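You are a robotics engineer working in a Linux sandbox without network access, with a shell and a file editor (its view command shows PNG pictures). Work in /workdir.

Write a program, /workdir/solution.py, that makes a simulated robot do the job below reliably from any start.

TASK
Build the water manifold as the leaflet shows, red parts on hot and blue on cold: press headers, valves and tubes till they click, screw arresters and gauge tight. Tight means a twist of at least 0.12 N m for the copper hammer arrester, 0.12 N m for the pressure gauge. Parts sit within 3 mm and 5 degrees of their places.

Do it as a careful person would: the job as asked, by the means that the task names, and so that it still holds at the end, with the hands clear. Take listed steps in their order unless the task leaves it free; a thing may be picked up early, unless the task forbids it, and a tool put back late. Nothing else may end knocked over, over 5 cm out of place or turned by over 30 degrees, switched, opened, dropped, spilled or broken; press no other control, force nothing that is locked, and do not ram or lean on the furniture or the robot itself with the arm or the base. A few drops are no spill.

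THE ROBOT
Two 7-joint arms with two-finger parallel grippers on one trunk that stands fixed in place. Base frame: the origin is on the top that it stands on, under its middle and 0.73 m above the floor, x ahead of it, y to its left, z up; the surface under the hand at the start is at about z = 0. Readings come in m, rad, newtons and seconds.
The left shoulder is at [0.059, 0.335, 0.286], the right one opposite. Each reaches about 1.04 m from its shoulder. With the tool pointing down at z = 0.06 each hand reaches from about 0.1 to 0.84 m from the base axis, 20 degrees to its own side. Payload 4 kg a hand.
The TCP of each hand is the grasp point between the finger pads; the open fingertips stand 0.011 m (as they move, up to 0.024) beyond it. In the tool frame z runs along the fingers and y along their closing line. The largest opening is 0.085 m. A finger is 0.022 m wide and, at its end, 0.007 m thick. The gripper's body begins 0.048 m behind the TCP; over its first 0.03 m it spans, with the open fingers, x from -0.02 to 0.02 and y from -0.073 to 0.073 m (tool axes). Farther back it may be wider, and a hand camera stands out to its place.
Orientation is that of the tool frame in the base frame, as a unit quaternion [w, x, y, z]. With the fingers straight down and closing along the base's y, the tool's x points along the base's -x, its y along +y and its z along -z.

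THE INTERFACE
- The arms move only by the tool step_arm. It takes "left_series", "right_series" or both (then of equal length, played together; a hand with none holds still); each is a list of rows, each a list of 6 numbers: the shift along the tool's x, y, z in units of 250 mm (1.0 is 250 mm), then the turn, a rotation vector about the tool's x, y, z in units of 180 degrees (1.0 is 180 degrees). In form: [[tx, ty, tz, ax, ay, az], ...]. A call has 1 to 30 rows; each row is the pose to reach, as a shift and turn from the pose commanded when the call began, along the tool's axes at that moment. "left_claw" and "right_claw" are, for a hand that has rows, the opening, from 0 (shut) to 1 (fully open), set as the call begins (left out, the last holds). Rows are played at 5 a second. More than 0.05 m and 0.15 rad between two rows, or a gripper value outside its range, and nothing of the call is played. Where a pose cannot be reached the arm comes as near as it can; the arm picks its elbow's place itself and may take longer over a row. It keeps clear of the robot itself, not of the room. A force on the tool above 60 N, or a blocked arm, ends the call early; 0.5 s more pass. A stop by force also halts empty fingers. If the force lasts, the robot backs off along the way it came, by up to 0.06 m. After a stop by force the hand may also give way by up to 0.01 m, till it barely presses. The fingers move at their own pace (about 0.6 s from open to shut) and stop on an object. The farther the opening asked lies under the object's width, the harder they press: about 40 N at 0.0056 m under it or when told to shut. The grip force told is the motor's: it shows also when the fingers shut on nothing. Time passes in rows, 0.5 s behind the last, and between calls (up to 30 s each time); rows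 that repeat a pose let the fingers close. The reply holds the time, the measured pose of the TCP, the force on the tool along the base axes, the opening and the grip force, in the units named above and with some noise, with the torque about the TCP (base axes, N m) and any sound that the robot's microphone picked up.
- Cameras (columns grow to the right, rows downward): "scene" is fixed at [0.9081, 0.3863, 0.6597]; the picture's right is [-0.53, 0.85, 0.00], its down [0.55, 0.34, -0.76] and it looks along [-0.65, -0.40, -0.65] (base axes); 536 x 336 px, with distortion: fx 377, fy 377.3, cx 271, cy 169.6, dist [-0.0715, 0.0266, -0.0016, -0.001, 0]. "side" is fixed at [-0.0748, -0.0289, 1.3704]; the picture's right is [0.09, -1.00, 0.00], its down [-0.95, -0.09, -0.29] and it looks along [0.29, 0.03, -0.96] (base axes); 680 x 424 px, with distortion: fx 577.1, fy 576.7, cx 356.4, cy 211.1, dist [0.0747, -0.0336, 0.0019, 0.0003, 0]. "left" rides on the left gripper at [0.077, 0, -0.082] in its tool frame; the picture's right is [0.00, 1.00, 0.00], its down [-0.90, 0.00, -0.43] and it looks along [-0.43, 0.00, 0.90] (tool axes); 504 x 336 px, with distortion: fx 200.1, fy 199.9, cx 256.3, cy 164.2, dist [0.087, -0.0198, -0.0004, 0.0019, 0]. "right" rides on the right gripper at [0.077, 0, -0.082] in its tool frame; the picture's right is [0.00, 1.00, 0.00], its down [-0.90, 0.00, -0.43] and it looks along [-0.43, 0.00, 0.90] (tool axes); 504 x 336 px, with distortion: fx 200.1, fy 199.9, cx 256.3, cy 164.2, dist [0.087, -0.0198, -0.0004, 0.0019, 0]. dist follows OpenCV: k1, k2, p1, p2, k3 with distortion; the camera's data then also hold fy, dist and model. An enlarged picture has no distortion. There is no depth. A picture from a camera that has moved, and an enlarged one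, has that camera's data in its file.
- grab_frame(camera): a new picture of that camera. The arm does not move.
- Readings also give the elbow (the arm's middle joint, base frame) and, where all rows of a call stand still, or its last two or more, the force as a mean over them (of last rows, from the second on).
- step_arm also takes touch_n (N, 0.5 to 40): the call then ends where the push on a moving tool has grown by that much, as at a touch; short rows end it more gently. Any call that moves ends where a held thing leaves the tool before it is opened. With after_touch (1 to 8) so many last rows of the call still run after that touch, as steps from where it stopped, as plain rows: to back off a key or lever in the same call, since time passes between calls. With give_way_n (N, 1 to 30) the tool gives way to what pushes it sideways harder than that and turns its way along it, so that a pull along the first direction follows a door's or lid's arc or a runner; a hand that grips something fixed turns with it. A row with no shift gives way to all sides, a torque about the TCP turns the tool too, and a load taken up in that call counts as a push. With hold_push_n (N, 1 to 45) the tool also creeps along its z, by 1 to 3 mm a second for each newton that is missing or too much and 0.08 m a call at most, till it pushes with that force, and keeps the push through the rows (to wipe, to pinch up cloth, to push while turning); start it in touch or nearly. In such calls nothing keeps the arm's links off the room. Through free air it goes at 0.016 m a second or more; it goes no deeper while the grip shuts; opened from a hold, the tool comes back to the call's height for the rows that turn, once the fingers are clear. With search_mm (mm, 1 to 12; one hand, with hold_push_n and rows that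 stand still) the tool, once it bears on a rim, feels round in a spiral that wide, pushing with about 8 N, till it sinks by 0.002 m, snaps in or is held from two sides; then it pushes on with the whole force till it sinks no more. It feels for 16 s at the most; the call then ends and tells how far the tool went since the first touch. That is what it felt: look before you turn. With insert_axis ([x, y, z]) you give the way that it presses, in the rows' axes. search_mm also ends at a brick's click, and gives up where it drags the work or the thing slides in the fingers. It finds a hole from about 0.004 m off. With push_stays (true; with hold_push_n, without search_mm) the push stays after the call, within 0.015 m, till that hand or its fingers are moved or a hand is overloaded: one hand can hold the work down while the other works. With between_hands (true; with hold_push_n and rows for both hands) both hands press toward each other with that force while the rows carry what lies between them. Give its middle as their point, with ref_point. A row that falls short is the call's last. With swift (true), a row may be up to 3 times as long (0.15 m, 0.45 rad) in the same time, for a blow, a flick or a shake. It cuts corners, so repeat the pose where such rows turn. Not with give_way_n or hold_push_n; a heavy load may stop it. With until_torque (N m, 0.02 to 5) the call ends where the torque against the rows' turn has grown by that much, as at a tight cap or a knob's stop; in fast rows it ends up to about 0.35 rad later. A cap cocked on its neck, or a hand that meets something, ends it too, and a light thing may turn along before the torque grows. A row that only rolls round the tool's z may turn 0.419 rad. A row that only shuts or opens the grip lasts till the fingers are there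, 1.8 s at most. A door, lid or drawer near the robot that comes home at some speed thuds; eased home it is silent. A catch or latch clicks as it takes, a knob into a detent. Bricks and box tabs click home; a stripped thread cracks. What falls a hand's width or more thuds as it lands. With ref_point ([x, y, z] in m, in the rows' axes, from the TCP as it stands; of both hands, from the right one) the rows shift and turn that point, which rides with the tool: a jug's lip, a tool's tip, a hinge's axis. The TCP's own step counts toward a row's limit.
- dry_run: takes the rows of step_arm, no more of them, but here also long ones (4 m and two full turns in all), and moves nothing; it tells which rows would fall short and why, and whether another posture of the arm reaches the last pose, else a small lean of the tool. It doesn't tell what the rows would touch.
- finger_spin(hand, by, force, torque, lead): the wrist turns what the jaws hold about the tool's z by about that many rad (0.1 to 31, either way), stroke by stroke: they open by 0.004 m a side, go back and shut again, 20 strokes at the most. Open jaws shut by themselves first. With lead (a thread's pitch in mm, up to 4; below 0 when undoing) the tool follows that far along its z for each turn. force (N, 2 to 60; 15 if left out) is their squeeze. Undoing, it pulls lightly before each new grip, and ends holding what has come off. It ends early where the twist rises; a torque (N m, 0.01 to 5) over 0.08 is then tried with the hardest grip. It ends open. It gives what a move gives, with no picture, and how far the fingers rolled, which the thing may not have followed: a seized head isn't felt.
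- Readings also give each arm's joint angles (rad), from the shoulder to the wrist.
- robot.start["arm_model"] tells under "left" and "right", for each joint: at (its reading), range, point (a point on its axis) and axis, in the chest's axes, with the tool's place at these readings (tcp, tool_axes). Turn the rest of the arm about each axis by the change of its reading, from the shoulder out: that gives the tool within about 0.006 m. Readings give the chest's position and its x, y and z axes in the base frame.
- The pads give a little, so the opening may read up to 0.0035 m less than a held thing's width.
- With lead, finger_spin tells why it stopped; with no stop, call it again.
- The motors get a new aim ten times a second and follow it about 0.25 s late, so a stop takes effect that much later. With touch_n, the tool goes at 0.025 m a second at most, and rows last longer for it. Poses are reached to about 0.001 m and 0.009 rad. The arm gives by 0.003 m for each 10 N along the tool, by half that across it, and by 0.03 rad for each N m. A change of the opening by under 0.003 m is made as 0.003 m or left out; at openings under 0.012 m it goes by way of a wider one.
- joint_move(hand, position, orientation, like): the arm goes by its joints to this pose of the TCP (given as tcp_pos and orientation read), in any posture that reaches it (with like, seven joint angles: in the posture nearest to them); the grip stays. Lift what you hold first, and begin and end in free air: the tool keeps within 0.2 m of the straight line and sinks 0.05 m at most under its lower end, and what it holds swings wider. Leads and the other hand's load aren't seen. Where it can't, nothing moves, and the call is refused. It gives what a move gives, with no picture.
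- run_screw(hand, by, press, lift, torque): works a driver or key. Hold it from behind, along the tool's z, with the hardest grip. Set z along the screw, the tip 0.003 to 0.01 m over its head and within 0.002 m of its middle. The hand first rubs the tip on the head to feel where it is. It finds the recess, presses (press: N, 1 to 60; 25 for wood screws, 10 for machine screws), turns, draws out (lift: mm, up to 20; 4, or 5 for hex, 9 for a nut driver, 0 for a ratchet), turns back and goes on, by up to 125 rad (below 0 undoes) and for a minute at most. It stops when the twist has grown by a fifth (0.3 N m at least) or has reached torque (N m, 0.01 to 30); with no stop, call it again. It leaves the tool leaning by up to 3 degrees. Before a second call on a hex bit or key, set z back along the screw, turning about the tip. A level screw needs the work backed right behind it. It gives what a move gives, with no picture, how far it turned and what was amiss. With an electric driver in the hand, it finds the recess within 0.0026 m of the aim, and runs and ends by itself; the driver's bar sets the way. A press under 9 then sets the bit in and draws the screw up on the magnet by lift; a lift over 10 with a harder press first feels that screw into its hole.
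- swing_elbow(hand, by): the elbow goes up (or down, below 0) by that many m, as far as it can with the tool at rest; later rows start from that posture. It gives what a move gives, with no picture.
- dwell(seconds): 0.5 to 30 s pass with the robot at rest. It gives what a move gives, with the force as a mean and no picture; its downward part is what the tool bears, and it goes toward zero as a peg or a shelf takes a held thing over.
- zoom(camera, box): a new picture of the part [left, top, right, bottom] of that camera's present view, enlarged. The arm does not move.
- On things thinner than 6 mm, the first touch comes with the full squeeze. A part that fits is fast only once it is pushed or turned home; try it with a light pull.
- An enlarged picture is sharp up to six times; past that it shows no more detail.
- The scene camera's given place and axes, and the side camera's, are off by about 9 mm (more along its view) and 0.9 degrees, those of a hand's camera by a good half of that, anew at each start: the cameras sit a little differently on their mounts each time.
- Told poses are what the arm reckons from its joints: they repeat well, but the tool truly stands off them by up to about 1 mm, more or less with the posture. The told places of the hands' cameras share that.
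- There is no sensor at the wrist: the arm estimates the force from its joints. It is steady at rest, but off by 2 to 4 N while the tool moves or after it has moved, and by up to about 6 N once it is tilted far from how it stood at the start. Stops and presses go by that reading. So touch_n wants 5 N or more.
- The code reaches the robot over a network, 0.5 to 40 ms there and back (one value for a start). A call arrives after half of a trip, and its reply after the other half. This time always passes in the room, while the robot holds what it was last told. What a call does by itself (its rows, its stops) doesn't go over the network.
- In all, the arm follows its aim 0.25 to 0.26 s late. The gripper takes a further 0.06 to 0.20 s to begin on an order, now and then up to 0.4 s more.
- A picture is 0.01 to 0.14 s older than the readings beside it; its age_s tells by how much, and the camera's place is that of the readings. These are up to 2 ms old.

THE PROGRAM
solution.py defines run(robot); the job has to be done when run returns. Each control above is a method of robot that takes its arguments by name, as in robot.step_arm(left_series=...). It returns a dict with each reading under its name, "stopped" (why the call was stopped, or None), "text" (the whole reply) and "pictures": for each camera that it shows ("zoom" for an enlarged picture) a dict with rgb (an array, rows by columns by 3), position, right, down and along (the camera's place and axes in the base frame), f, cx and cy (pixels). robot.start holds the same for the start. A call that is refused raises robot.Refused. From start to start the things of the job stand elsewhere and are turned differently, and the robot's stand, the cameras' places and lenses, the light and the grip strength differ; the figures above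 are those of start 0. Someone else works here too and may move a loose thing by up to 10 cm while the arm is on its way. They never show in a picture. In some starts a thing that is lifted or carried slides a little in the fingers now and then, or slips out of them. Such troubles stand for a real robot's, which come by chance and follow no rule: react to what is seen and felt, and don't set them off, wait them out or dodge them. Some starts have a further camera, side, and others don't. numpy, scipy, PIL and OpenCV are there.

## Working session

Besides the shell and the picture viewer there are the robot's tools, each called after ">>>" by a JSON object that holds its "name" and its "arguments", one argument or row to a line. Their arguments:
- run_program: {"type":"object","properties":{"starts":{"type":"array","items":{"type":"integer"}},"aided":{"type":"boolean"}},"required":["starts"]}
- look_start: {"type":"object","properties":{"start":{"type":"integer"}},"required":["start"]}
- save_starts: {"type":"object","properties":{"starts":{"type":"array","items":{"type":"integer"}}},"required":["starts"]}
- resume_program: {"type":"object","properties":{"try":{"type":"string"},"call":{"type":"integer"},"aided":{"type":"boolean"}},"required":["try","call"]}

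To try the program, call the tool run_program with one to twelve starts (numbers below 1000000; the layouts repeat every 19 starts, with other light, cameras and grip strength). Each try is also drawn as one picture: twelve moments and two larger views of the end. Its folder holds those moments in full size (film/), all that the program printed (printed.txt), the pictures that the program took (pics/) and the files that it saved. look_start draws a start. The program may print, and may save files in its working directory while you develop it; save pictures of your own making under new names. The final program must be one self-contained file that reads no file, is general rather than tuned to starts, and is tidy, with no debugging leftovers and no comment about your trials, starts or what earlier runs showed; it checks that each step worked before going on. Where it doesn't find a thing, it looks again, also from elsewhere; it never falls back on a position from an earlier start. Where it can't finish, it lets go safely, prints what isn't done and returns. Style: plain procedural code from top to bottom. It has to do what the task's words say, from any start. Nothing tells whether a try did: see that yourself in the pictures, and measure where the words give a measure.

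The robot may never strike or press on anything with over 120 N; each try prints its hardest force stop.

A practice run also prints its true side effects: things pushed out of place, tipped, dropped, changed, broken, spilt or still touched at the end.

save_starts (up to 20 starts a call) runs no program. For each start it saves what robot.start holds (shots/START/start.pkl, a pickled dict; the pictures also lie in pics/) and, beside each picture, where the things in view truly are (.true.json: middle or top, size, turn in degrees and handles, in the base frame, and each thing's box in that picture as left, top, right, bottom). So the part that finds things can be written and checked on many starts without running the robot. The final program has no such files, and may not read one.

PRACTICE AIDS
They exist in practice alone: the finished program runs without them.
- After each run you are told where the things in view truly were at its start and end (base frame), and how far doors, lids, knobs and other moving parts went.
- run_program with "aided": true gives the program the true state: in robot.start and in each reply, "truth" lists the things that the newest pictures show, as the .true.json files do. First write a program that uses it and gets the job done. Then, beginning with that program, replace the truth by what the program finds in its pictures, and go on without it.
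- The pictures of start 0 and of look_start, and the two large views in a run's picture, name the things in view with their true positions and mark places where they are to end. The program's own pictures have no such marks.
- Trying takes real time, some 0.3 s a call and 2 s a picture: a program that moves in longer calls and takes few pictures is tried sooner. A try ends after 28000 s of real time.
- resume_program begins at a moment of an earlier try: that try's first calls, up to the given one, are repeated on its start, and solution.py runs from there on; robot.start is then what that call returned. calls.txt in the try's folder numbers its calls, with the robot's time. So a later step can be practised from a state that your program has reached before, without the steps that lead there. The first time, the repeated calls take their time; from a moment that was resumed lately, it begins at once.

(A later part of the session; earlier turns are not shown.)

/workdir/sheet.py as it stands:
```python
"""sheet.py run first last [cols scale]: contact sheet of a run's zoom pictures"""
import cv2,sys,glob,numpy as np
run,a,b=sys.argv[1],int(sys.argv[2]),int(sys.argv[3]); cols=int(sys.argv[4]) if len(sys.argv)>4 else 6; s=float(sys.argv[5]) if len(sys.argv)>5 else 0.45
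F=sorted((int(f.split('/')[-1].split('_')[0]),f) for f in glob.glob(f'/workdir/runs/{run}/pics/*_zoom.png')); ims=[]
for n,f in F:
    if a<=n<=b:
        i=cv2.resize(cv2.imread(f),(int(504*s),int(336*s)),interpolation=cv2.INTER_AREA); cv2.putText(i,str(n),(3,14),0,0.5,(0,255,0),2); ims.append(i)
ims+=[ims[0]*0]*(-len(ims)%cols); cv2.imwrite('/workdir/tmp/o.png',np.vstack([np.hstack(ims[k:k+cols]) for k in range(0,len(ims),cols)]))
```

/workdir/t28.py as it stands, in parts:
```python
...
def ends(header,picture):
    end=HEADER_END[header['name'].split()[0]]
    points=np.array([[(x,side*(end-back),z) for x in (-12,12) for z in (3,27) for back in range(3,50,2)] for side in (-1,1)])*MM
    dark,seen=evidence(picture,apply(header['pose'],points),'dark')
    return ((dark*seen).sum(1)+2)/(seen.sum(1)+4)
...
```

>>> {"name": "run_program", "arguments": {
  "starts": [7011,7012,7013,7014,7015,7016,7020,7022,7024,7026,7029,7023]
}}

```text
start 7011: the program ran to its end; ended at 1486 s after 558 calls; force stops 0; side effects: none; picture: runs/038_start7011/film.png
truly, at the start (base frame, m): hot water header middle [0.403, 0.028, 0.026], turned -85.0 degrees; cold water header middle [0.464, -0.006, 0.026], turned -91.0 degrees; copper hammer arrester middle [0.442, 0.195, 0.014], turned 163.0 degrees; copper hammer arrester middle [0.459, -0.339, 0.014], turned 33.0 degrees; pressure gauge middle [0.466, -0.203, 0.024], turned -47.0 degrees; blue handled valve middle [0.147, -0.115, 0.011], turned 0.0 degrees; blue handled valve middle [0.302, -0.165, 0.012], turned 56.0 degrees; blue handled valve middle [0.324, -0.369, 0.011], turned -10.0 degrees; red handled valve middle [0.127, 0.04, 0.011], turned 13.0 degrees; red handled valve middle [0.341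, 0.262, 0.011], turned 71.0 degrees; red handled valve middle [0.497, 0.296, 0.011], turned -77.0 degrees; red tube middle [0.24, 0.342, 0.051], turned -90.0 degrees; red tube middle [0.3, 0.342, 0.051], turned -90.0 degrees; red tube middle [0.36, 0.342, 0.051], turned -90.0 degrees; blue tube middle [0.24, -0.288, 0.051], turned -90.0 degrees; blue tube middle [0.3, -0.288, 0.051], turned -90.0 degrees
truly, at the end (base frame, m): hot water header middle [0.242, 0.027, 0.044], turned -90.0 degrees; cold water header middle [0.328, 0.027, 0.044], turned -90.0 degrees; copper hammer arrester middle [0.328, -0.028, 0.102], turned -150.0 degrees; copper hammer arrester middle [0.242, -0.055, 0.102], turned 119.0 degrees; pressure gauge middle [0.328, -0.083, 0.076], turned -66.0 degrees; blue handled valve middle [0.322, 0.082, 0.082], turned -89.0 degrees; blue handled valve middle [0.322, 0.027, 0.082], turned -90.0 degrees; blue handled valve middle [0.322, 0.137, 0.082], turned -91.0 degrees; red handled valve middle [0.236, 0.0, 0.082], turned -90.0 degrees; red handled valve middle [0.236, 0.054, 0.082], turned -89.0 degrees; red handled valve middle [0.236, 0.109, 0.082], turned -89.0 degrees; red tube middle [0.242, 0.0, 0.139], turned -109.0 degrees; red tube middle [0.242, 0.055, 0.139], turned 180.0 degrees; red tube middle [0.242, 0.11, 0.139], turned -151.0 degrees; blue tube middle [0.328, 0.137, 0.139], turned -61.0 degrees; blue tube middle [0.328, 0.082, 0.139], turned -31.0 degrees
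Trying again: the blue header slipped in the fingers
The manifold is built.

start 7012: the program ran to its end; ended at 1505 s after 600 calls; force stops 0; side effects: none; picture: runs/038_start7012/film.png
truly, at the start (base frame, m): hot water header middle [0.396, -0.002, 0.026], turned -86.0 degrees; cold water header middle [0.458, 0.004, 0.026], turned -90.0 degrees; copper hammer arrester middle [0.49, 0.236, 0.014], turned -125.0 degrees; copper hammer arrester middle [0.405, -0.32, 0.014], turned -41.0 degrees; pressure gauge middle [0.311, -0.219, 0.024], turned -48.0 degrees; blue handled valve middle [0.104, -0.125, 0.011], turned -135.0 degrees; blue handled valve middle [0.099, -0.216, 0.011], turned -12.0 degrees; blue handled valve middle [0.297, -0.371, 0.011], turned -156.0 degrees; red handled valve middle [0.459, 0.33, 0.011], turned -108.0 degrees; red handled valve middle [0.161, 0.217, 0.011], turned 172.0 degrees; red handled valve middle [0.151, 0.111, 0.011], turned 2.0 degrees; red tube middle [0.24, 0.342, 0.051], turned -90.0 degrees; red tube middle [0.3, 0.342, 0.051], turned -90.0 degrees; red tube middle [0.36, 0.342, 0.051], turned -90.0 degrees; blue tube middle [0.24, -0.288, 0.051], turned -90.0 degrees; blue tube middle [0.3, -0.288, 0.051], turned -90.0 degrees
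truly, at the end (base frame, m): hot water header middle [0.242, 0.027, 0.044], turned -90.0 degrees; cold water header middle [0.328, 0.027, 0.044], turned -90.0 degrees; copper hammer arrester middle [0.242, -0.056, 0.102], turned -149.0 degrees; copper hammer arrester middle [0.328, -0.028, 0.102], turned -85.0 degrees; pressure gauge middle [0.328, -0.083, 0.076], turned -51.0 degrees; blue handled valve middle [0.322, 0.027, 0.082], turned -90.0 degrees; blue handled valve middle [0.322, 0.082, 0.082], turned -90.0 degrees; blue handled valve middle [0.322, 0.137, 0.082], turned -90.0 degrees; red handled valve middle [0.236, 0.11, 0.082], turned -91.0 degrees; red handled valve middle [0.236, 0.054, 0.082], turned -90.0 degrees; red handled valve middle [0.236, -0.001, 0.082], turned -89.0 degrees; red tube middle [0.242, -0.001, 0.139], turned -90.0 degrees; red tube middle [0.242, 0.054, 0.139], turned 180.0 degrees; red tube middle [0.242, 0.109, 0.139], turned -150.0 degrees; blue tube middle [0.328, 0.137, 0.139], turned -31.0 degrees; blue tube middle [0.328, 0.082, 0.139], turned -31.0 degrees
The manifold is built.

start 7013: the program ran to its end; ended at 1383 s after 536 calls; force stops 0; side effects: none; picture: runs/038_start7013/film.png
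truly, at the start (base frame, m): hot water header middle [0.425, 0.054, 0.026], turned -88.0 degrees; cold water header middle [0.481, 0.037, 0.026], turned -91.0 degrees; copper hammer arrester middle [0.314, 0.217, 0.014], turned 12.0 degrees; copper hammer arrester middle [0.477, -0.142, 0.05], turned 101.0 degrees; pressure gauge middle [0.556, -0.267, 0.024], turned -177.0 degrees; blue handled valve middle [0.438, -0.295, 0.011], turned -6.0 degrees; blue handled valve middle [0.436, -0.192, 0.011], turned 12.0 degrees; blue handled valve middle [0.211, -0.415, 0.011], turned -43.0 degrees; red handled valve middle [0.416, 0.238, 0.011], turned 82.0 degrees; red handled valve middle [0.179, 0.117, 0.012], turned -35.0 degrees; red handled valve middle [0.544, 0.322, 0.011], turned -130.0 degrees; red tube middle [0.24, 0.342, 0.051], turned -90.0 degrees; red tube middle [0.3, 0.342, 0.051], turned -90.0 degrees; red tube middle [0.36, 0.342, 0.051], turned -90.0 degrees; blue tube middle [0.24, -0.288, 0.051], turned -90.0 degrees; blue tube middle [0.3, -0.288, 0.051], turned -90.0 degrees
truly, at the end (base frame, m): hot water header middle [0.242, 0.027, 0.044], turned -90.0 degrees; cold water header middle [0.328, 0.027, 0.044], turned -90.0 degrees; copper hammer arrester middle [0.242, -0.056, 0.102], turned -120.0 degrees; copper hammer arrester middle [0.328, -0.028, 0.102], turned 140.0 degrees; pressure gauge middle [0.328, -0.083, 0.076], turned -122.0 degrees; blue handled valve middle [0.322, 0.082, 0.082], turned -90.0 degrees; blue handled valve middle [0.322, 0.027, 0.082], turned -90.0 degrees; blue handled valve middle [0.322, 0.137, 0.082], turned -90.0 degrees; red handled valve middle [0.236, 0.054, 0.082], turned -89.0 degrees; red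 handled valve middle [0.236, 0.0, 0.082], turned -91.0 degrees; red handled valve middle [0.236, 0.109, 0.082], turned -90.0 degrees; red tube middle [0.242, -0.001, 0.139], turned -91.0 degrees; red tube middle [0.242, 0.054, 0.139], turned 179.0 degrees; red tube middle [0.242, 0.109, 0.139], turned -150.0 degrees; blue tube middle [0.328, 0.137, 0.139], turned 20.0 degrees; blue tube middle [0.328, 0.027, 0.139], turned -120.0 degrees
The manifold is built.

start 7014: the program ran to its end; ended at 1536 s after 606 calls; force stops 0; side effects: none; picture: runs/038_start7014/film.png
truly, at the start (base frame, m): hot water header middle [0.395, 0.106, 0.026], turned -98.0 degrees; cold water header middle [0.468, 0.034, 0.026], turned -89.0 degrees; copper hammer arrester middle [0.514, 0.358, 0.014], turned -74.0 degrees; copper hammer arrester middle [0.272, -0.121, 0.014], turned 8.0 degrees; pressure gauge middle [0.404, -0.294, 0.024], turned -95.0 degrees; blue handled valve middle [0.165, -0.104, 0.011], turned -170.0 degrees; blue handled valve middle [0.143, -0.225, 0.011], turned 98.0 degrees; blue handled valve middle [0.186, -0.348, 0.011], turned -47.0 degrees; red handled valve middle [0.18, 0.071, 0.012], turned -24.0 degrees; red handled valve middle [0.406, 0.306, 0.011], turned 167.0 degrees; red handled valve middle [0.232, 0.286, 0.011], turned 168.0 degrees; red tube middle [0.24, 0.392, 0.051], turned -90.0 degrees; red tube middle [0.3, 0.392, 0.051], turned -90.0 degrees; red tube middle [0.36, 0.392, 0.051], turned -90.0 degrees; blue tube middle [0.24, -0.238, 0.051], turned -90.0 degrees; blue tube middle [0.3, -0.238, 0.051], turned -90.0 degrees
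truly, at the end (base frame, m): hot water header middle [0.242, 0.077, 0.044], turned -90.0 degrees; cold water header middle [0.328, 0.077, 0.044], turned -90.0 degrees; copper hammer arrester middle [0.242, -0.006, 0.102], turned -90.0 degrees; copper hammer arrester middle [0.328, 0.022, 0.102], turned 33.0 degrees; pressure gauge middle [0.328, -0.033, 0.076], turned -29.0 degrees; blue handled valve middle [0.322, 0.077, 0.082], turned -90.0 degrees; blue handled valve middle [0.322, 0.132, 0.082], turned -90.0 degrees; blue handled valve middle [0.322, 0.187, 0.082], turned -89.0 degrees; red handled valve middle [0.236, 0.049, 0.082], turned -90.0 degrees; red handled valve middle [0.235, 0.159, 0.082], turned -89.0 degrees; red handled valve middle [0.236, 0.104, 0.082], turned -89.0 degrees; red tube middle [0.242, 0.049, 0.139], turned -60.0 degrees; red tube middle [0.242, 0.104, 0.139], turned -120.0 degrees; red tube middle [0.242, 0.159, 0.139], turned -153.0 degrees; blue tube middle [0.328, 0.187, 0.139], turned -98.0 degrees; blue tube middle [0.328, 0.077, 0.139], turned -12.0 degrees
Trying again: the arrester slipped in the fingers
The manifold is built.

start 7015: the program ran to its end; ended at 1630 s after 629 calls; force stops 0; side effects: none; picture: runs/038_start7015/film.png
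truly, at the start (base frame, m): hot water header middle [0.405, 0.165, 0.015], turned 90.0 degrees; cold water header middle [0.471, 0.027, 0.026], turned -90.0 degrees; copper hammer arrester middle [0.565, 0.324, 0.014], turned 162.0 degrees; copper hammer arrester middle [0.265, -0.35, 0.014], turned -12.0 degrees; pressure gauge middle [0.509, -0.355, 0.024], turned 130.0 degrees; blue handled valve middle [0.172, -0.054, 0.011], turned -72.0 degrees; blue handled valve middle [0.048, -0.106, 0.011], turned -110.0 degrees; blue handled valve middle [0.304, -0.165, 0.012], turned 47.0 degrees; red handled valve middle [0.189, 0.353, 0.012], turned 5.0 degrees; red handled valve middle [0.149, 0.153, 0.011], turned 90.0 degrees; red handled valve middle [0.119, 0.237, 0.011], turned 4.0 degrees; red tube middle [0.24, 0.342, 0.051], turned -90.0 degrees; red tube middle [0.3, 0.342, 0.051], turned -90.0 degrees; red tube middle [0.36, 0.342, 0.051], turned -90.0 degrees; blue tube middle [0.24, -0.288, 0.051], turned -90.0 degrees; blue tube middle [0.3, -0.288, 0.051], turned -90.0 degrees
truly, at the end (base frame, m): hot water header middle [0.242, 0.027, 0.044], turned -90.0 degrees; cold water header middle [0.328, 0.027, 0.044], turned -90.0 degrees; copper hammer arrester middle [0.242, -0.056, 0.102], turned 3.0 degrees; copper hammer arrester middle [0.328, -0.028, 0.102], turned 5.0 degrees; pressure gauge middle [0.328, -0.083, 0.076], turned 179.0 degrees; blue handled valve middle [0.322, 0.027, 0.082], turned -91.0 degrees; blue handled valve middle [0.322, 0.137, 0.082], turned -89.0 degrees; blue handled valve middle [0.322, 0.082, 0.082], turned -90.0 degrees; red handled valve middle [0.236, 0.109, 0.082], turned -90.0 degrees; red handled valve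 middle [0.236, -0.001, 0.082], turned -89.0 degrees; red handled valve middle [0.236, 0.054, 0.082], turned -90.0 degrees; red tube middle [0.242, -0.001, 0.139], turned -90.0 degrees; red tube middle [0.242, 0.054, 0.139], turned -179.0 degrees; red tube middle [0.242, 0.109, 0.139], turned -120.0 degrees; blue tube middle [0.328, 0.137, 0.139], turned -31.0 degrees; blue tube middle [0.328, 0.027, 0.139], turned -120.0 degrees
The manifold is built.

start 7016: the program ran to its end; ended at 2190 s after 885 calls; force stops 0; side effects: none; picture: runs/038_start7016/film.png
truly, at the start (base frame, m): hot water header middle [0.4, 0.012, 0.015], turned -97.0 degrees; cold water header middle [0.479, -0.006, 0.026], turned -89.0 degrees; copper hammer arrester middle [0.41, 0.169, 0.014], turned 56.0 degrees; copper hammer arrester middle [0.321, -0.235, 0.014], turned -160.0 degrees; pressure gauge middle [0.328, -0.152, 0.024], turned -99.0 degrees; blue handled valve middle [0.462, -0.272, 0.011], turned 22.0 degrees; blue handled valve middle [0.153, 0.052, 0.011], turned -15.0 degrees; blue handled valve middle [0.239, -0.222, 0.011], turned -70.0 degrees; red handled valve middle [0.194, 0.302, 0.011], turned 109.0 degrees; red handled valve middle [0.339, 0.258, 0.011], turned -46.0 degrees; red handled valve middle [0.427, 0.294, 0.011], turned 12.0 degrees; red tube middle [0.24, 0.342, 0.051], turned -90.0 degrees; red tube middle [0.3, 0.342, 0.051], turned -90.0 degrees; red tube middle [0.36, 0.342, 0.051], turned -90.0 degrees; blue tube middle [0.24, -0.288, 0.051], turned -90.0 degrees; blue tube middle [0.3, -0.288, 0.051], turned -90.0 degrees
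truly, at the end (base frame, m): hot water header middle [0.242, 0.027, 0.044], turned -90.0 degrees; cold water header middle [0.328, 0.027, 0.044], turned -90.0 degrees; copper hammer arrester middle [0.242, -0.056, 0.102], turned 39.0 degrees; copper hammer arrester middle [0.328, -0.028, 0.102], turned -178.0 degrees; pressure gauge middle [0.328, -0.083, 0.076], turned -95.0 degrees; blue handled valve middle [0.321, 0.137, 0.082], turned -91.0 degrees; blue handled valve middle [0.322, 0.027, 0.082], turned -90.0 degrees; blue handled valve middle [0.322, 0.082, 0.082], turned -90.0 degrees; red handled valve middle [0.236, 0.054, 0.082], turned -90.0 degrees; red handled valve middle [0.236, -0.001, 0.082], turned -90.0 degrees; red handled valve middle [0.236, 0.109, 0.082], turned -89.0 degrees; red tube middle [0.242, -0.001, 0.139], turned -120.0 degrees; red tube middle [0.242, 0.054, 0.139], turned 179.0 degrees; red tube middle [0.242, 0.109, 0.139], turned 154.0 degrees; blue tube middle [0.328, 0.137, 0.139], turned -90.0 degrees; blue tube middle [0.328, 0.027, 0.139], turned -120.0 degrees
Trying again: the arrester slipped in the fingers
Trying again: the left arm was stopped on its way: stopped (left hand): the held thing left the tool; the commanded pose is now the measured one
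Trying again: the left arm was stopped on its way: stopped (left hand): the held thing left the tool; the commanded pose is now the measured one
Trying again: the left arm was stopped on its way: stopped (left hand): the held thing left the tool; the commanded pose is now the measured one
Trying again: the right arm was stopped on its way: stopped (right hand): the held thing left the tool; the commanded pose is now the measured one
Trying again: the red valve slipped in the fingers
Trying again: the red valve slipped in the fingers
Trying again: the left arm was stopped on its way: stopped in row 2 (left hand): the held thing left the tool; the commanded pose is now the measured one
Trying again: the red valve sits turned in the fingers
The manifold is built.

start 7020: the program ran to its end; ended at 1660 s after 668 calls; force stops 0; side effects: none; picture: runs/038_start7020/film.png
truly, at the start (base frame, m): hot water header middle [0.39, 0.024, 0.026], turned -85.0 degrees; cold water header middle [0.471, 0.027, 0.026], turned -90.0 degrees; copper hammer arrester middle [0.322, 0.242, 0.014], turned 151.0 degrees; copper hammer arrester middle [0.352, -0.248, 0.014], turned 2.0 degrees; pressure gauge middle [0.444, -0.32, 0.024], turned 58.0 degrees; blue handled valve middle [0.27, -0.37, 0.011], turned -155.0 degrees; blue handled valve middle [0.374, -0.162, 0.013], turned 70.0 degrees; blue handled valve middle [0.214, -0.199, 0.011], turned 32.0 degrees; red handled valve middle [0.179, 0.324, 0.011], turned 70.0 degrees; red handled valve middle [0.141, 0.182, 0.011], turned -156.0 degrees; red handled valve middle [0.446, 0.335, 0.011], turned -32.0 degrees; red tube middle [0.24, 0.342, 0.051], turned -90.0 degrees; red tube middle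 [0.3, 0.342, 0.051], turned -90.0 degrees; red tube middle [0.36, 0.342, 0.051], turned -90.0 degrees; blue tube middle [0.24, -0.288, 0.051], turned -90.0 degrees; blue tube middle [0.3, -0.288, 0.051], turned -90.0 degrees
truly, at the end (base frame, m): hot water header middle [0.242, 0.027, 0.044], turned -90.0 degrees; cold water header middle [0.328, 0.027, 0.044], turned -90.0 degrees; copper hammer arrester middle [0.242, -0.056, 0.102], turned -28.0 degrees; copper hammer arrester middle [0.328, -0.028, 0.102], turned 51.0 degrees; pressure gauge middle [0.328, -0.083, 0.076], turned 126.0 degrees; blue handled valve middle [0.322, 0.137, 0.082], turned -91.0 degrees; blue handled valve middle [0.322, 0.027, 0.082], turned -91.0 degrees; blue handled valve middle [0.322, 0.082, 0.082], turned -90.0 degrees; red handled valve middle [0.236, 0.055, 0.082], turned -90.0 degrees; red handled valve middle [0.236, -0.001, 0.082], turned -89.0 degrees; red handled valve middle [0.236, 0.109, 0.082], turned -89.0 degrees; red tube middle [0.242, -0.001, 0.139], turned -91.0 degrees; red tube middle [0.242, 0.054, 0.139], turned 180.0 degrees; red tube middle [0.242, 0.109, 0.139], turned 180.0 degrees; blue tube middle [0.328, 0.137, 0.139], turned -61.0 degrees; blue tube middle [0.328, 0.082, 0.139], turned -61.0 degrees
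Trying again: the grip on the gauge failed
The manifold is built.

start 7022: the program ran to its end; ended at 1608 s after 653 calls; force stops 0; side effects: none; picture: runs/038_start7022/film.png
truly, at the start (base frame, m): hot water header middle [0.401, 0.01, 0.015], turned 87.0 degrees; cold water header middle [0.476, 0.01, 0.026], turned -92.0 degrees; copper hammer arrester middle [0.479, 0.262, 0.014], turned 16.0 degrees; copper hammer arrester middle [0.36, -0.36, 0.014], turned -28.0 degrees; pressure gauge middle [0.442, -0.282, 0.024], turned 23.0 degrees; blue handled valve middle [0.564, -0.254, 0.011], turned -161.0 degrees; blue handled valve middle [0.167, 0.014, 0.011], turned -147.0 degrees; blue handled valve middle [0.464, -0.19, 0.011], turned 79.0 degrees; red handled valve middle [0.18, 0.142, 0.011], turned -16.0 degrees; red handled valve middle [0.357, 0.221, 0.011], turned -41.0 degrees; red handled valve middle [0.205, 0.258, 0.011], turned -153.0 degrees; red tube middle [0.24, 0.342, 0.051], turned -90.0 degrees; red tube middle [0.3, 0.342, 0.051], turned -90.0 degrees; red tube middle [0.36, 0.342, 0.051], turned -90.0 degrees; blue tube middle [0.24, -0.288, 0.051], turned -90.0 degrees; blue tube middle [0.3, -0.288, 0.051], turned -90.0 degrees
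truly, at the end (base frame, m): hot water header middle [0.242, 0.027, 0.044], turned -90.0 degrees; cold water header middle [0.328, 0.027, 0.044], turned -90.0 degrees; copper hammer arrester middle [0.328, -0.028, 0.102], turned -89.0 degrees; copper hammer arrester middle [0.242, -0.056, 0.102], turned 3.0 degrees; pressure gauge middle [0.328, -0.083, 0.076], turned 69.0 degrees; blue handled valve middle [0.322, 0.137, 0.082], turned -90.0 degrees; blue handled valve middle [0.322, 0.027, 0.082], turned -90.0 degrees; blue handled valve middle [0.322, 0.082, 0.082], turned -91.0 degrees; red handled valve middle [0.236, -0.001, 0.082], turned -90.0 degrees; red handled valve middle [0.236, 0.11, 0.082], turned -91.0 degrees; red handled valve middle [0.236, 0.054, 0.082], turned -90.0 degrees; red tube middle [0.242, -0.001, 0.139], turned -90.0 degrees; red tube middle [0.242, 0.054, 0.139], turned -180.0 degrees; red tube middle [0.242, 0.109, 0.139], turned -120.0 degrees; blue tube middle [0.328, 0.137, 0.139], turned -91.0 degrees; blue tube middle [0.328, 0.027, 0.139], turned -120.0 degrees
Trying again: the right arm was stopped on its way: stopped (right hand): the held thing left the tool; the commanded pose is now the measured one
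The manifold is built.

start 7024: the program ran to its end; ended at 1666 s after 615 calls; force stops 0; side effects: none; picture: runs/038_start7024/film.png
truly, at the start (base frame, m): hot water header middle [0.394, 0.057, 0.015], turned 86.0 degrees; cold water header middle [0.471, 0.227, 0.026], turned -90.0 degrees; copper hammer arrester middle [0.402, 0.385, 0.014], turned 88.0 degrees; copper hammer arrester middle [0.183, 0.12, 0.014], turned -80.0 degrees; pressure gauge middle [0.464, -0.155, 0.024], turned 11.0 degrees; blue handled valve middle [0.303, -0.004, 0.011], turned -66.0 degrees; blue handled valve middle [0.172, -0.152, 0.011], turned -52.0 degrees; blue handled valve middle [0.354, -0.161, 0.011], turned 7.0 degrees; red handled valve middle [0.167, 0.32, 0.011], turned -19.0 degrees; red handled valve middle [0.457, 0.422, 0.011], turned 168.0 degrees; red handled valve middle [0.1, 0.505, 0.011], turned 18.0 degrees; red tube middle [0.24, 0.542, 0.051], turned -90.0 degrees; red tube middle [0.3, 0.542, 0.051], turned -90.0 degrees; red tube middle [0.36, 0.542, 0.051], turned -90.0 degrees; blue tube middle [0.24, -0.088, 0.051], turned -90.0 degrees; blue tube middle [0.3, -0.088, 0.051], turned -90.0 degrees
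truly, at the end (base frame, m): hot water header middle [0.242, 0.227, 0.044], turned -90.0 degrees; cold water header middle [0.328, 0.227, 0.044], turned -90.0 degrees; copper hammer arrester middle [0.242, 0.144, 0.102], turned -119.0 degrees; copper hammer arrester middle [0.328, 0.172, 0.102], turned -35.0 degrees; pressure gauge middle [0.328, 0.117, 0.076], turned 46.0 degrees; blue handled valve middle [0.322, 0.227, 0.082], turned -89.0 degrees; blue handled valve middle [0.322, 0.337, 0.082], turned -90.0 degrees; blue handled valve middle [0.322, 0.282, 0.082], turned -91.0 degrees; red handled valve middle [0.236, 0.199, 0.082], turned -89.0 degrees; red handled valve middle [0.236, 0.254, 0.082], turned -89.0 degrees; red handled valve middle [0.236, 0.309, 0.082], turned -90.0 degrees; red tube middle [0.242, 0.199, 0.139], turned -150.0 degrees; red tube middle [0.242, 0.254, 0.139], turned -90.0 degrees; red tube middle [0.242, 0.309, 0.139], turned -151.0 degrees; blue tube middle [0.328, 0.337, 0.139], turned -60.0 degrees; blue tube middle [0.328, 0.227, 0.139], turned -119.0 degrees
The manifold is built.

start 7026: the program ran to its end; ended at 1721 s after 648 calls; force stops 0; side effects: none; picture: runs/038_start7026/film.png
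truly, at the start (base frame, m): hot water header middle [0.407, 0.577, 0.015], turned -88.0 degrees; cold water header middle [0.487, 0.407, 0.026], turned -88.0 degrees; copper hammer arrester middle [0.477, 0.676, 0.014], turned -105.0 degrees; copper hammer arrester middle [0.347, 0.234, 0.014], turned -170.0 degrees; pressure gauge middle [0.1, 0.111, 0.024], turned 56.0 degrees; blue handled valve middle [0.143, 0.32, 0.011], turned 165.0 degrees; blue handled valve middle [0.096, 0.221, 0.011], turned -110.0 degrees; blue handled valve middle [0.464, 0.12, 0.011], turned -141.0 degrees; red handled valve middle [0.126, 0.479, 0.011], turned 20.0 degrees; red handled valve middle [0.172, 0.585, 0.011], turned 72.0 degrees; red handled valve middle [0.097, 0.691, 0.011], turned 25.0 degrees; red tube middle [0.24, 0.742, 0.051], turned -90.0 degrees; red tube middle [0.3, 0.742, 0.051], turned -90.0 degrees; red tube middle [0.36, 0.742, 0.051], turned -90.0 degrees; blue tube middle [0.24, 0.112, 0.051], turned -90.0 degrees; blue tube middle [0.3, 0.112, 0.051], turned -90.0 degrees
truly, at the end (base frame, m): hot water header middle [0.242, 0.427, 0.044], turned -90.0 degrees; cold water header middle [0.328, 0.427, 0.044], turned -90.0 degrees; copper hammer arrester middle [0.242, 0.344, 0.102], turned 6.0 degrees; copper hammer arrester middle [0.328, 0.372, 0.102], turned -150.0 degrees; pressure gauge middle [0.328, 0.317, 0.076], turned -32.0 degrees; blue handled valve middle [0.322, 0.427, 0.082], turned -90.0 degrees; blue handled valve middle [0.322, 0.482, 0.082], turned -89.0 degrees; blue handled valve middle [0.322, 0.537, 0.082], turned -90.0 degrees; red handled valve middle [0.236, 0.509, 0.082], turned -90.0 degrees; red handled valve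 middle [0.236, 0.4, 0.082], turned -91.0 degrees; red handled valve middle [0.236, 0.454, 0.082], turned -90.0 degrees; red tube middle [0.242, 0.399, 0.139], turned -60.0 degrees; red tube middle [0.242, 0.454, 0.139], turned -150.0 degrees; red tube middle [0.242, 0.509, 0.139], turned -60.0 degrees; blue tube middle [0.328, 0.537, 0.139], turned 2.0 degrees; blue tube middle [0.328, 0.427, 0.139], turned -82.0 degrees
Trying again: the red header slipped in the fingers
Trying again: the left arm was stopped on its way: stopped (left hand): the held thing left the tool; the commanded pose is now the measured one
The manifold is built.

start 7029: the program ran to its end; ended at 1469 s after 580 calls; force stops 0; side effects: none; picture: runs/038_start7029/film.png
truly, at the start (base frame, m): hot water header middle [0.383, 0.43, 0.026], turned -90.0 degrees; cold water header middle [0.467, 0.426, 0.026], turned -94.0 degrees; copper hammer arrester middle [0.077, 0.62, 0.014], turned -78.0 degrees; copper hammer arrester middle [0.3, 0.178, 0.014], turned 175.0 degrees; pressure gauge middle [0.485, 0.087, 0.024], turned -130.0 degrees; blue handled valve middle [0.182, 0.318, 0.011], turned -13.0 degrees; blue handled valve middle [0.234, 0.048, 0.011], turned -179.0 degrees; blue handled valve middle [0.43, 0.227, 0.011], turned -78.0 degrees; red handled valve middle [0.117, 0.504, 0.011], turned 21.0 degrees; red handled valve middle [0.181, 0.389, 0.011], turned -11.0 degrees; red handled valve middle [0.389, 0.612, 0.011], turned 152.0 degrees; red tube middle [0.24, 0.742, 0.051], turned -90.0 degrees; red tube middle [0.3, 0.742, 0.051], turned -90.0 degrees; red tube middle [0.36, 0.742, 0.051], turned -90.0 degrees; blue tube middle [0.24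, 0.112, 0.051], turned -90.0 degrees; blue tube middle [0.3, 0.112, 0.051], turned -90.0 degrees
truly, at the end (base frame, m): hot water header middle [0.242, 0.427, 0.044], turned -90.0 degrees; cold water header middle [0.328, 0.427, 0.044], turned -90.0 degrees; copper hammer arrester middle [0.242, 0.344, 0.102], turned -148.0 degrees; copper hammer arrester middle [0.328, 0.372, 0.102], turned 90.0 degrees; pressure gauge middle [0.328, 0.317, 0.076], turned -133.0 degrees; blue handled valve middle [0.322, 0.427, 0.082], turned -89.0 degrees; blue handled valve middle [0.322, 0.537, 0.082], turned -90.0 degrees; blue handled valve middle [0.322, 0.482, 0.082], turned -90.0 degrees; red handled valve middle [0.236, 0.4, 0.082], turned -91.0 degrees; red handled valve middle [0.236, 0.454, 0.082], turned -89.0 degrees; red handled valve middle [0.236, 0.509, 0.082], turned -89.0 degrees; red tube middle [0.242, 0.399, 0.139], turned -120.0 degrees; red tube middle [0.242, 0.454, 0.139], turned 180.0 degrees; red tube middle [0.242, 0.509, 0.139], turned -120.0 degrees; blue tube middle [0.328, 0.537, 0.139], turned -30.0 degrees; blue tube middle [0.328, 0.427, 0.139], turned 30.0 degrees
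The manifold is built.

start 7023: the program ran to its end; ended at 1763 s after 707 calls; force stops 0; side effects: none; picture: runs/038_start7023/film.png
truly, at the start (base frame, m): hot water header middle [0.423, 0.171, 0.026], turned -92.0 degrees; cold water header middle [0.482, 0.216, 0.026], turned -92.0 degrees; copper hammer arrester middle [0.167, 0.416, 0.014], turned -7.0 degrees; copper hammer arrester middle [0.43, -0.047, 0.014], turned 105.0 degrees; pressure gauge middle [0.489, -0.151, 0.024], turned 155.0 degrees; blue handled valve middle [0.119, -0.049, 0.011], turned 117.0 degrees; blue handled valve middle [0.146, 0.19, 0.011], turned 109.0 degrees; blue handled valve middle [0.526, -0.057, 0.011], turned -2.0 degrees; red handled valve middle [0.321, 0.483, 0.011], turned 100.0 degrees; red handled valve middle [0.426, 0.437, 0.011], turned -44.0 degrees; red handled valve middle [0.521, 0.495, 0.011], turned 166.0 degrees; red tube middle [0.24, 0.542, 0.051], turned -90.0 degrees; red tube middle [0.3, 0.542, 0.051], turned -90.0 degrees; red tube middle [0.36, 0.542, 0.051], turned -90.0 degrees; blue tube middle [0.24, -0.088, 0.051], turned -90.0 degrees; blue tube middle [0.3, -0.088, 0.051], turned -90.0 degrees
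truly, at the end (base frame, m): hot water header middle [0.242, 0.227, 0.044], turned -90.0 degrees; cold water header middle [0.328, 0.227, 0.044], turned -90.0 degrees; copper hammer arrester middle [0.242, 0.144, 0.102], turned -61.0 degrees; copper hammer arrester middle [0.328, 0.172, 0.102], turned 123.0 degrees; pressure gauge middle [0.328, 0.117, 0.076], turned 178.0 degrees; blue handled valve middle [0.322, 0.282, 0.082], turned -90.0 degrees; blue handled valve middle [0.322, 0.227, 0.082], turned -90.0 degrees; blue handled valve middle [0.322, 0.337, 0.082], turned -89.0 degrees; red handled valve middle [0.236, 0.199, 0.082], turned -90.0 degrees; red handled valve middle [0.236, 0.254, 0.082], turned -90.0 degrees; red handled valve middle [0.236, 0.31, 0.082], turned -91.0 degrees; red tube middle [0.242, 0.199, 0.139], turned -149.0 degrees; red tube middle [0.242, 0.254, 0.139], turned -70.0 degrees; red tube middle [0.242, 0.309, 0.139], turned -119.0 degrees; blue tube middle [0.328, 0.337, 0.139], turned 26.0 degrees; blue tube middle [0.328, 0.227, 0.139], turned -89.0 degrees
Trying again: the blue valve slipped in the fingers
Trying again: the left arm was stopped on its way: stopped (left hand): the held thing left the tool; the commanded pose is now the measured one
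Trying again: the left arm was stopped on its way: stopped (left hand): the held thing left the tool; the commanded pose is now the measured one
The manifold is built.
```

```bash
cd /workdir; cat tmp/ends.py; ls runs/038_start7011/film; python - <<'E'
import cv2,glob,numpy as np
ims=[]
for r in sorted(glob.glob('/workdir/runs/038_*')):
    f=sorted(glob.glob(r+'/film/*.png'))[-1]; i=cv2.imread(f); print(f,i.shape)
E
```

```text
import glob, sys, numpy as np, cv2
from PIL import Image, ImageDraw
run=sys.argv[1]
tiles=[]
for d in sorted(glob.glob(f'runs/{run}_start*')):
    im=Image.open(sorted(glob.glob(d+'/film/*.png'))[-1]).convert('RGB')
    first=Image.open(sorted(glob.glob(d+'/film/*.png'))[-3]).convert('RGB')
    a=np.asarray(im).astype(int); b=np.asarray(first).astype(int)
    blue=(a[...,2]>a[...,0]+35)&(a[...,2]>a[...,1]+20)&(np.abs(a-b).sum(2)>60)
    blue[:90]=0
    s=cv2.GaussianBlur(blue.astype(np.float32),(0,0),18)
    y,x=np.unravel_index(s.argmax(),s.shape)
    t=im.crop((x-100,y-65,x+80,y+70)).resize((540,405),Image.LANCZOS)
    ImageDraw.Draw(t).text((5,5),d[-4:],fill=(255,255,0))
    tiles.append(t)
W=3
for part in range(0,len(tiles),6):
    sh=Image.new('RGB',(540*W,405*2))
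    for i,t in enumerate(tiles[part:part+6]): sh.paste(t,(540*(i%W),405*(i//W)))
    sh.save(f'tmp/ends{part//6}.png')
00_0s.png
01_29s.png
02_110s.png
03_144s.png
04_184s.png
05_269s.png
06_410s.png
07_666s.png
08_825s.png
09_1020s.png
10_1403s.png
11_1486s.png
/workdir/runs/038_start7011/film/11_1486s.png (400, 640, 3)
/workdir/runs/038_start7012/film/11_1505s.png (400, 640, 3)
/workdir/runs/038_start7013/film/11_1383s.png (400, 640, 3)
/workdir/runs/038_start7014/film/11_1536s.png (400, 640, 3)
/workdir/runs/038_start7015/film/11_1630s.png (400, 640, 3)
/workdir/runs/038_start7016/film/11_2190s.png (400, 640, 3)
/workdir/runs/038_start7020/film/11_1660s.png (400, 640, 3)
/workdir/runs/038_start7022/film/11_1608s.png (400, 640, 3)
/workdir/runs/038_start7023/film/11_1763s.png (400, 640, 3)
/workdir/runs/038_start7024/film/11_1666s.png (400, 640, 3)
/workdir/runs/038_start7026/film/11_1721s.png (400, 640, 3)
/workdir/runs/038_start7029/film/11_1469s.png (400, 640, 3)
```

```bash
cd /workdir; cat > tmp/ends2.py <<'E'
"""ends2.py RUN: the manifold in the last film frame of each try (located by the marks in the large end view)"""
import glob, sys, numpy as np, cv2
tiles=[]
for d in sorted(glob.glob(f'runs/{sys.argv[1]}_start*')):
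    big=cv2.imread(d+'/film.png')[600:1000,:640].astype(int)
    m=(big[...,0]>200)&(big[...,2]>200)&(big[...,1]<90); ys,xs=np.nonzero(m)
    im=cv2.imread(sorted(glob.glob(d+'/film/*.png'))[-1])
    cx,cy=((xs.min()+xs.max())//2,(ys.min()+ys.max())//2) if len(xs) else (320,200)
    r=max(np.ptp(xs),np.ptp(ys)*4/3)*0.56 if len(xs) else 200
    t=cv2.resize(cv2.getRectSubPix(im,(int(2*r),int(1.5*r)),(float(cx),float(cy))),(400,300),interpolation=cv2.INTER_CUBIC)
    cv2.putText(t,d.split('start')[1],(4,16),0,0.55,(0,255,255),2); tiles.append(t)
tiles+=[tiles[0]*0]*(-len(tiles)%4)
cv2.imwrite('tmp/ends.png',np.vstack([np.hstack(tiles[k:k+4]) for k in range(0,len(tiles),4)]))
E
python tmp/ends2.py 038
```

```text
(no output)
```

View /workdir/tmp/ends.png

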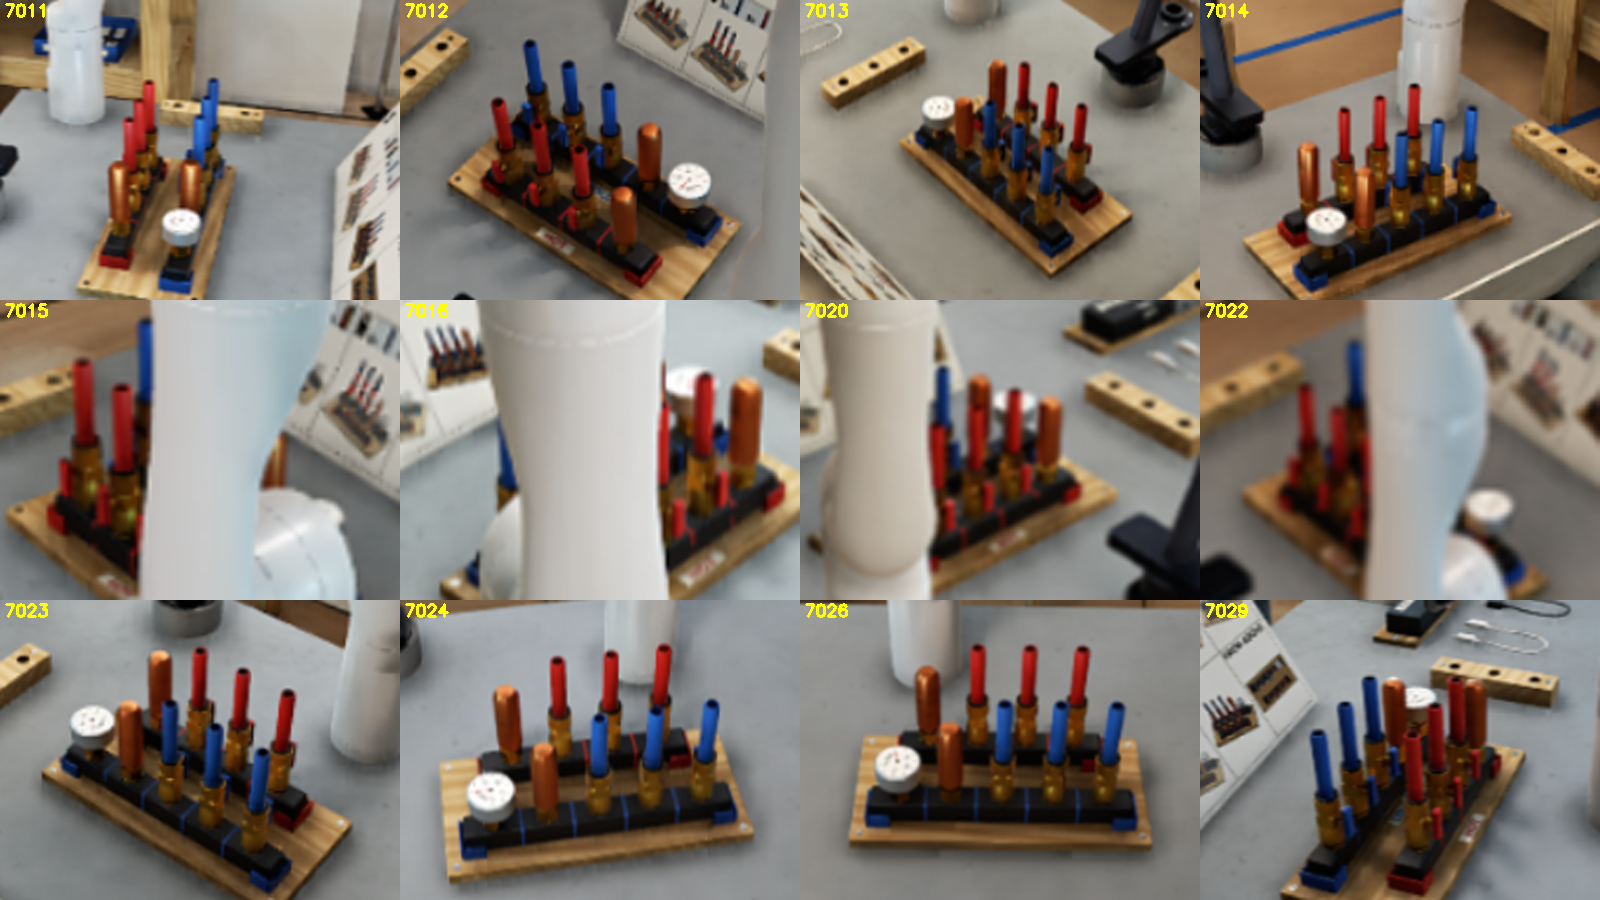

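```bash
cd /workdir; cat > tmp/last.py <<'E'
import glob, sys, numpy as np, cv2
rows=[]
for s in sys.argv[2:]:
    F=sorted(glob.glob(f'runs/{sys.argv[1]}_start{s}/pics/*_zoom.png'),key=lambda f:int(f.split('/')[-1].split('_')[0]))
    ims=[cv2.resize(cv2.imread(F[k]),(390,260),interpolation=cv2.INTER_AREA) for k in (-8,-5,-2)]
    ims.append(cv2.resize(cv2.imread(sorted(glob.glob(f'runs/{sys.argv[1]}_start{s}/film/*.png'))[-2])[60:340,110:530],(390,260)))
    cv2.putText(ims[0],s,(4,16),0,0.55,(0,255,255),2); rows.append(np.hstack(ims))
cv2.imwrite('tmp/ends.png',np.vstack(rows))
E
python tmp/last.py 038 7015 7016 7020 7022
```

```text
(no output)
```

View /workdir/tmp/ends.png

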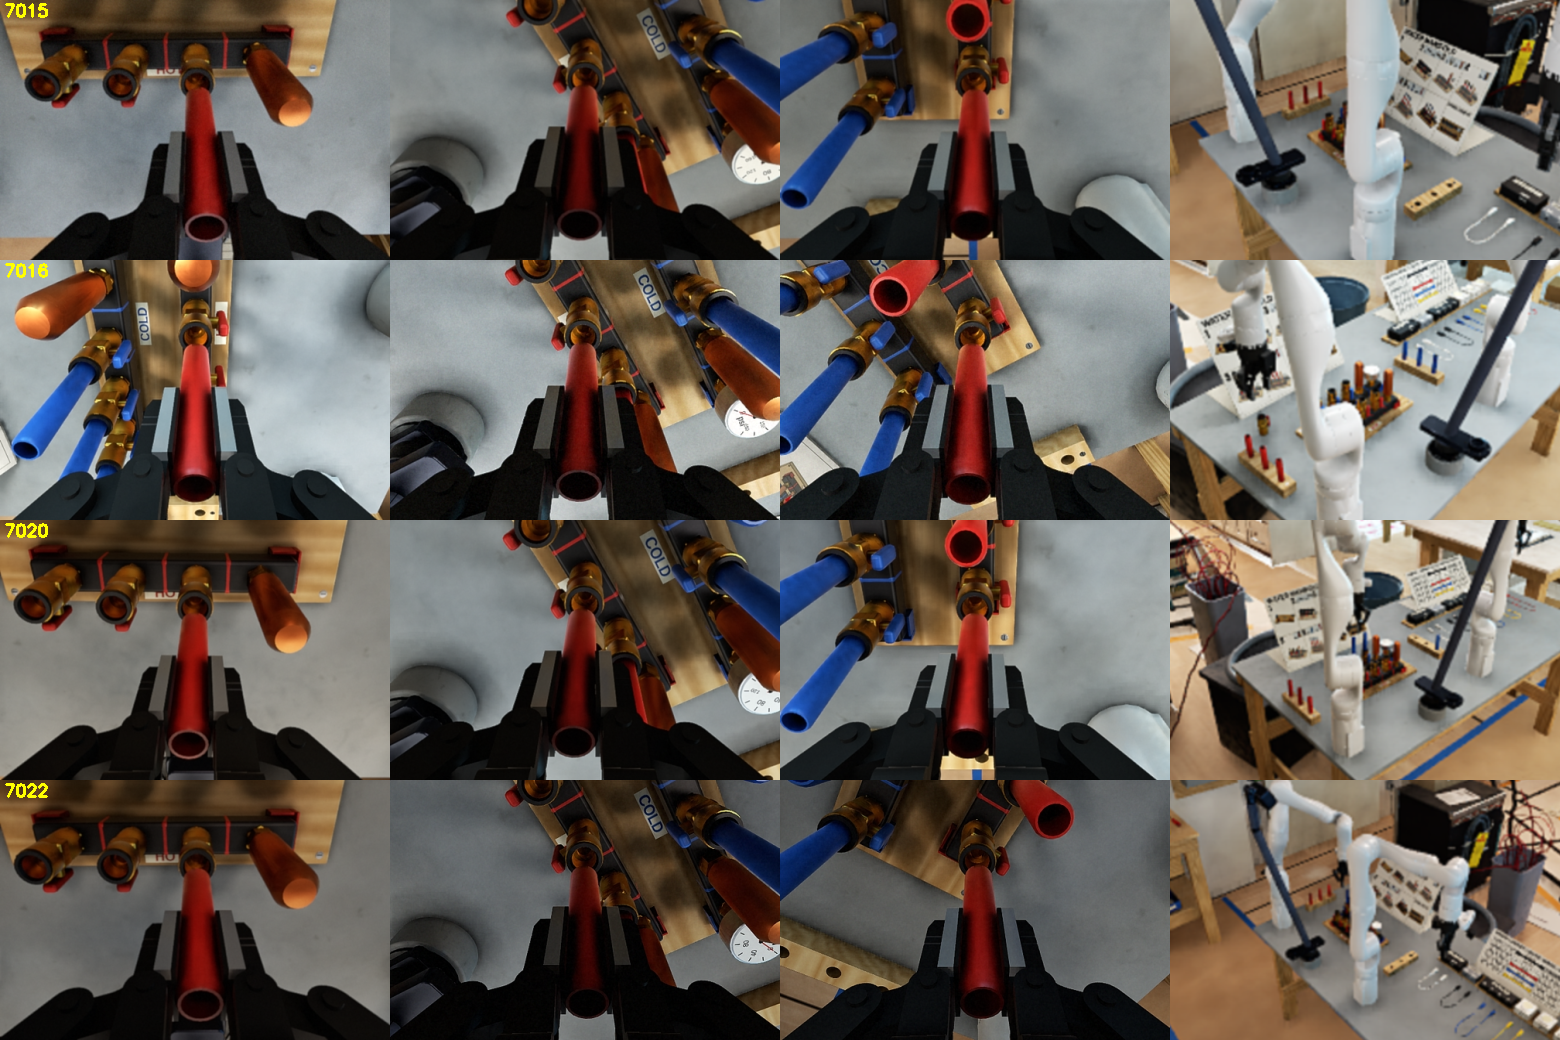

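```bash
cd /workdir; ls runs/038_start7022/pics | grep png | sort -n | tail -16 | tr '\n' ' '; N=$(ls runs/038_start7022/pics | grep zoom.png | sort -n | tail -15 | head -1 | cut -d_ -f1); python sheet.py 038_start7022 $N 9999 5 0.6
```

```text
583_zoom.png 595_zoom.png 604_zoom.png 606_zoom.png 619_zoom.png 628_zoom.png 630_zoom.png 642_zoom.png 651_zoom.png 653_zoom.png 664_zoom.png 673_zoom.png 675_zoom.png 684_zoom.png 692_zoom.png 694_zoom.png 
```

View /workdir/tmp/o.png

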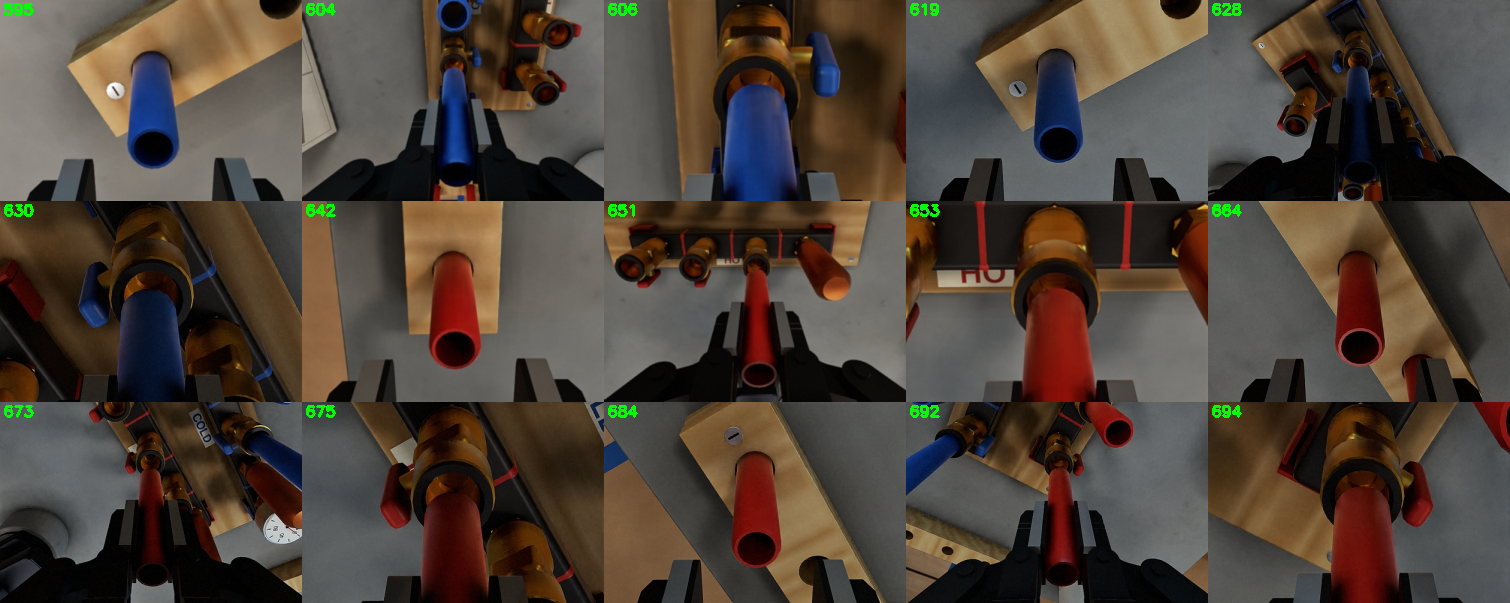

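```bash
cd /workdir; awk '{printf "%s:%s:%s  ", $1,$2,substr($4,1,4)}' <(sed -n 44,150p runs/038_start7020/calls.txt); python sheet.py 038_start7020 55 175 6 0.5
```

```text
44:79.5:zoom  45:79.6:zoom  46:79.6:zoom  47:79.7:zoom  48:111.2:step  49:114.0:join  50:114.0:zoom  51:114.8:step  52:116.6:step  53:119.7:step  54:120.4:step  55:121.6:step  56:121.6:zoom  57:133.6:step  58:141.0:join  59:141.9:step  60:143.2:step  61:147.1:join  62:150.9:join  63:151.9:step  64:151.9:zoom  65:152.8:step  66:155.5:step  67:156.6:step  68:157.7:step  69:163.2:join  70:164.6:join  71:165.5:step  72:165.6:zoom  73:166.5:step  74:168.3:step  75:170.2:step  76:170.9:step  77:172.3:step  78:173.8:step  79:174.5:step  80:175.7:step  81:176.9:step  82:186.4:join  83:187.3:step  84:187.3:zoom  85:188.2:step  86:190.7:step  87:191.8:step  88:193.0:step  89:199.8:join  90:201.0:join  91:202.3:join  92:202.4:zoom  93:203.4:step  94:205.3:step  95:207.2:step  96:207.9:step  97:209.4:step  98:211.0:step  99:213.1:step  100:218.8:join  101:219.8:step  102:219.8:zoom  103:220.6:step  104:222.6:step  105:223.7:step  106:224.8:step  107:226.1:step  108:227.8:step  109:232.3:join  110:232.3:zoom  111:234.2:join  112:234.3:zoom  113:234.3:zoom  114:239.9:join  115:239.9:zoom  116:240.0:zoom  117:250.6:join  118:250.6:zoom  119:250.6:zoom  120:259.6:join  121:260.5:step  122:264.9:join  123:269.0:join  124:271.8:step  125:271.8:zoom  126:272.6:step  127:275.6:step  128:277.2:step  129:278.3:step  130:283.6:join  131:286.1:join  132:288.2:join  133:290.1:join  134:292.1:step  135:293.0:step  136:294.4:step  137:296.0:step  138:298.5:step  139:309.7:join  140:309.8:zoom  141:310.6:step  142:312.6:step  143:314.2:step  144:315.3:step  145:320.9:join  146:321.9:join  147:321.9:zoom  148:323.0:step  149:324.3:step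  150:384.9:fing  
```

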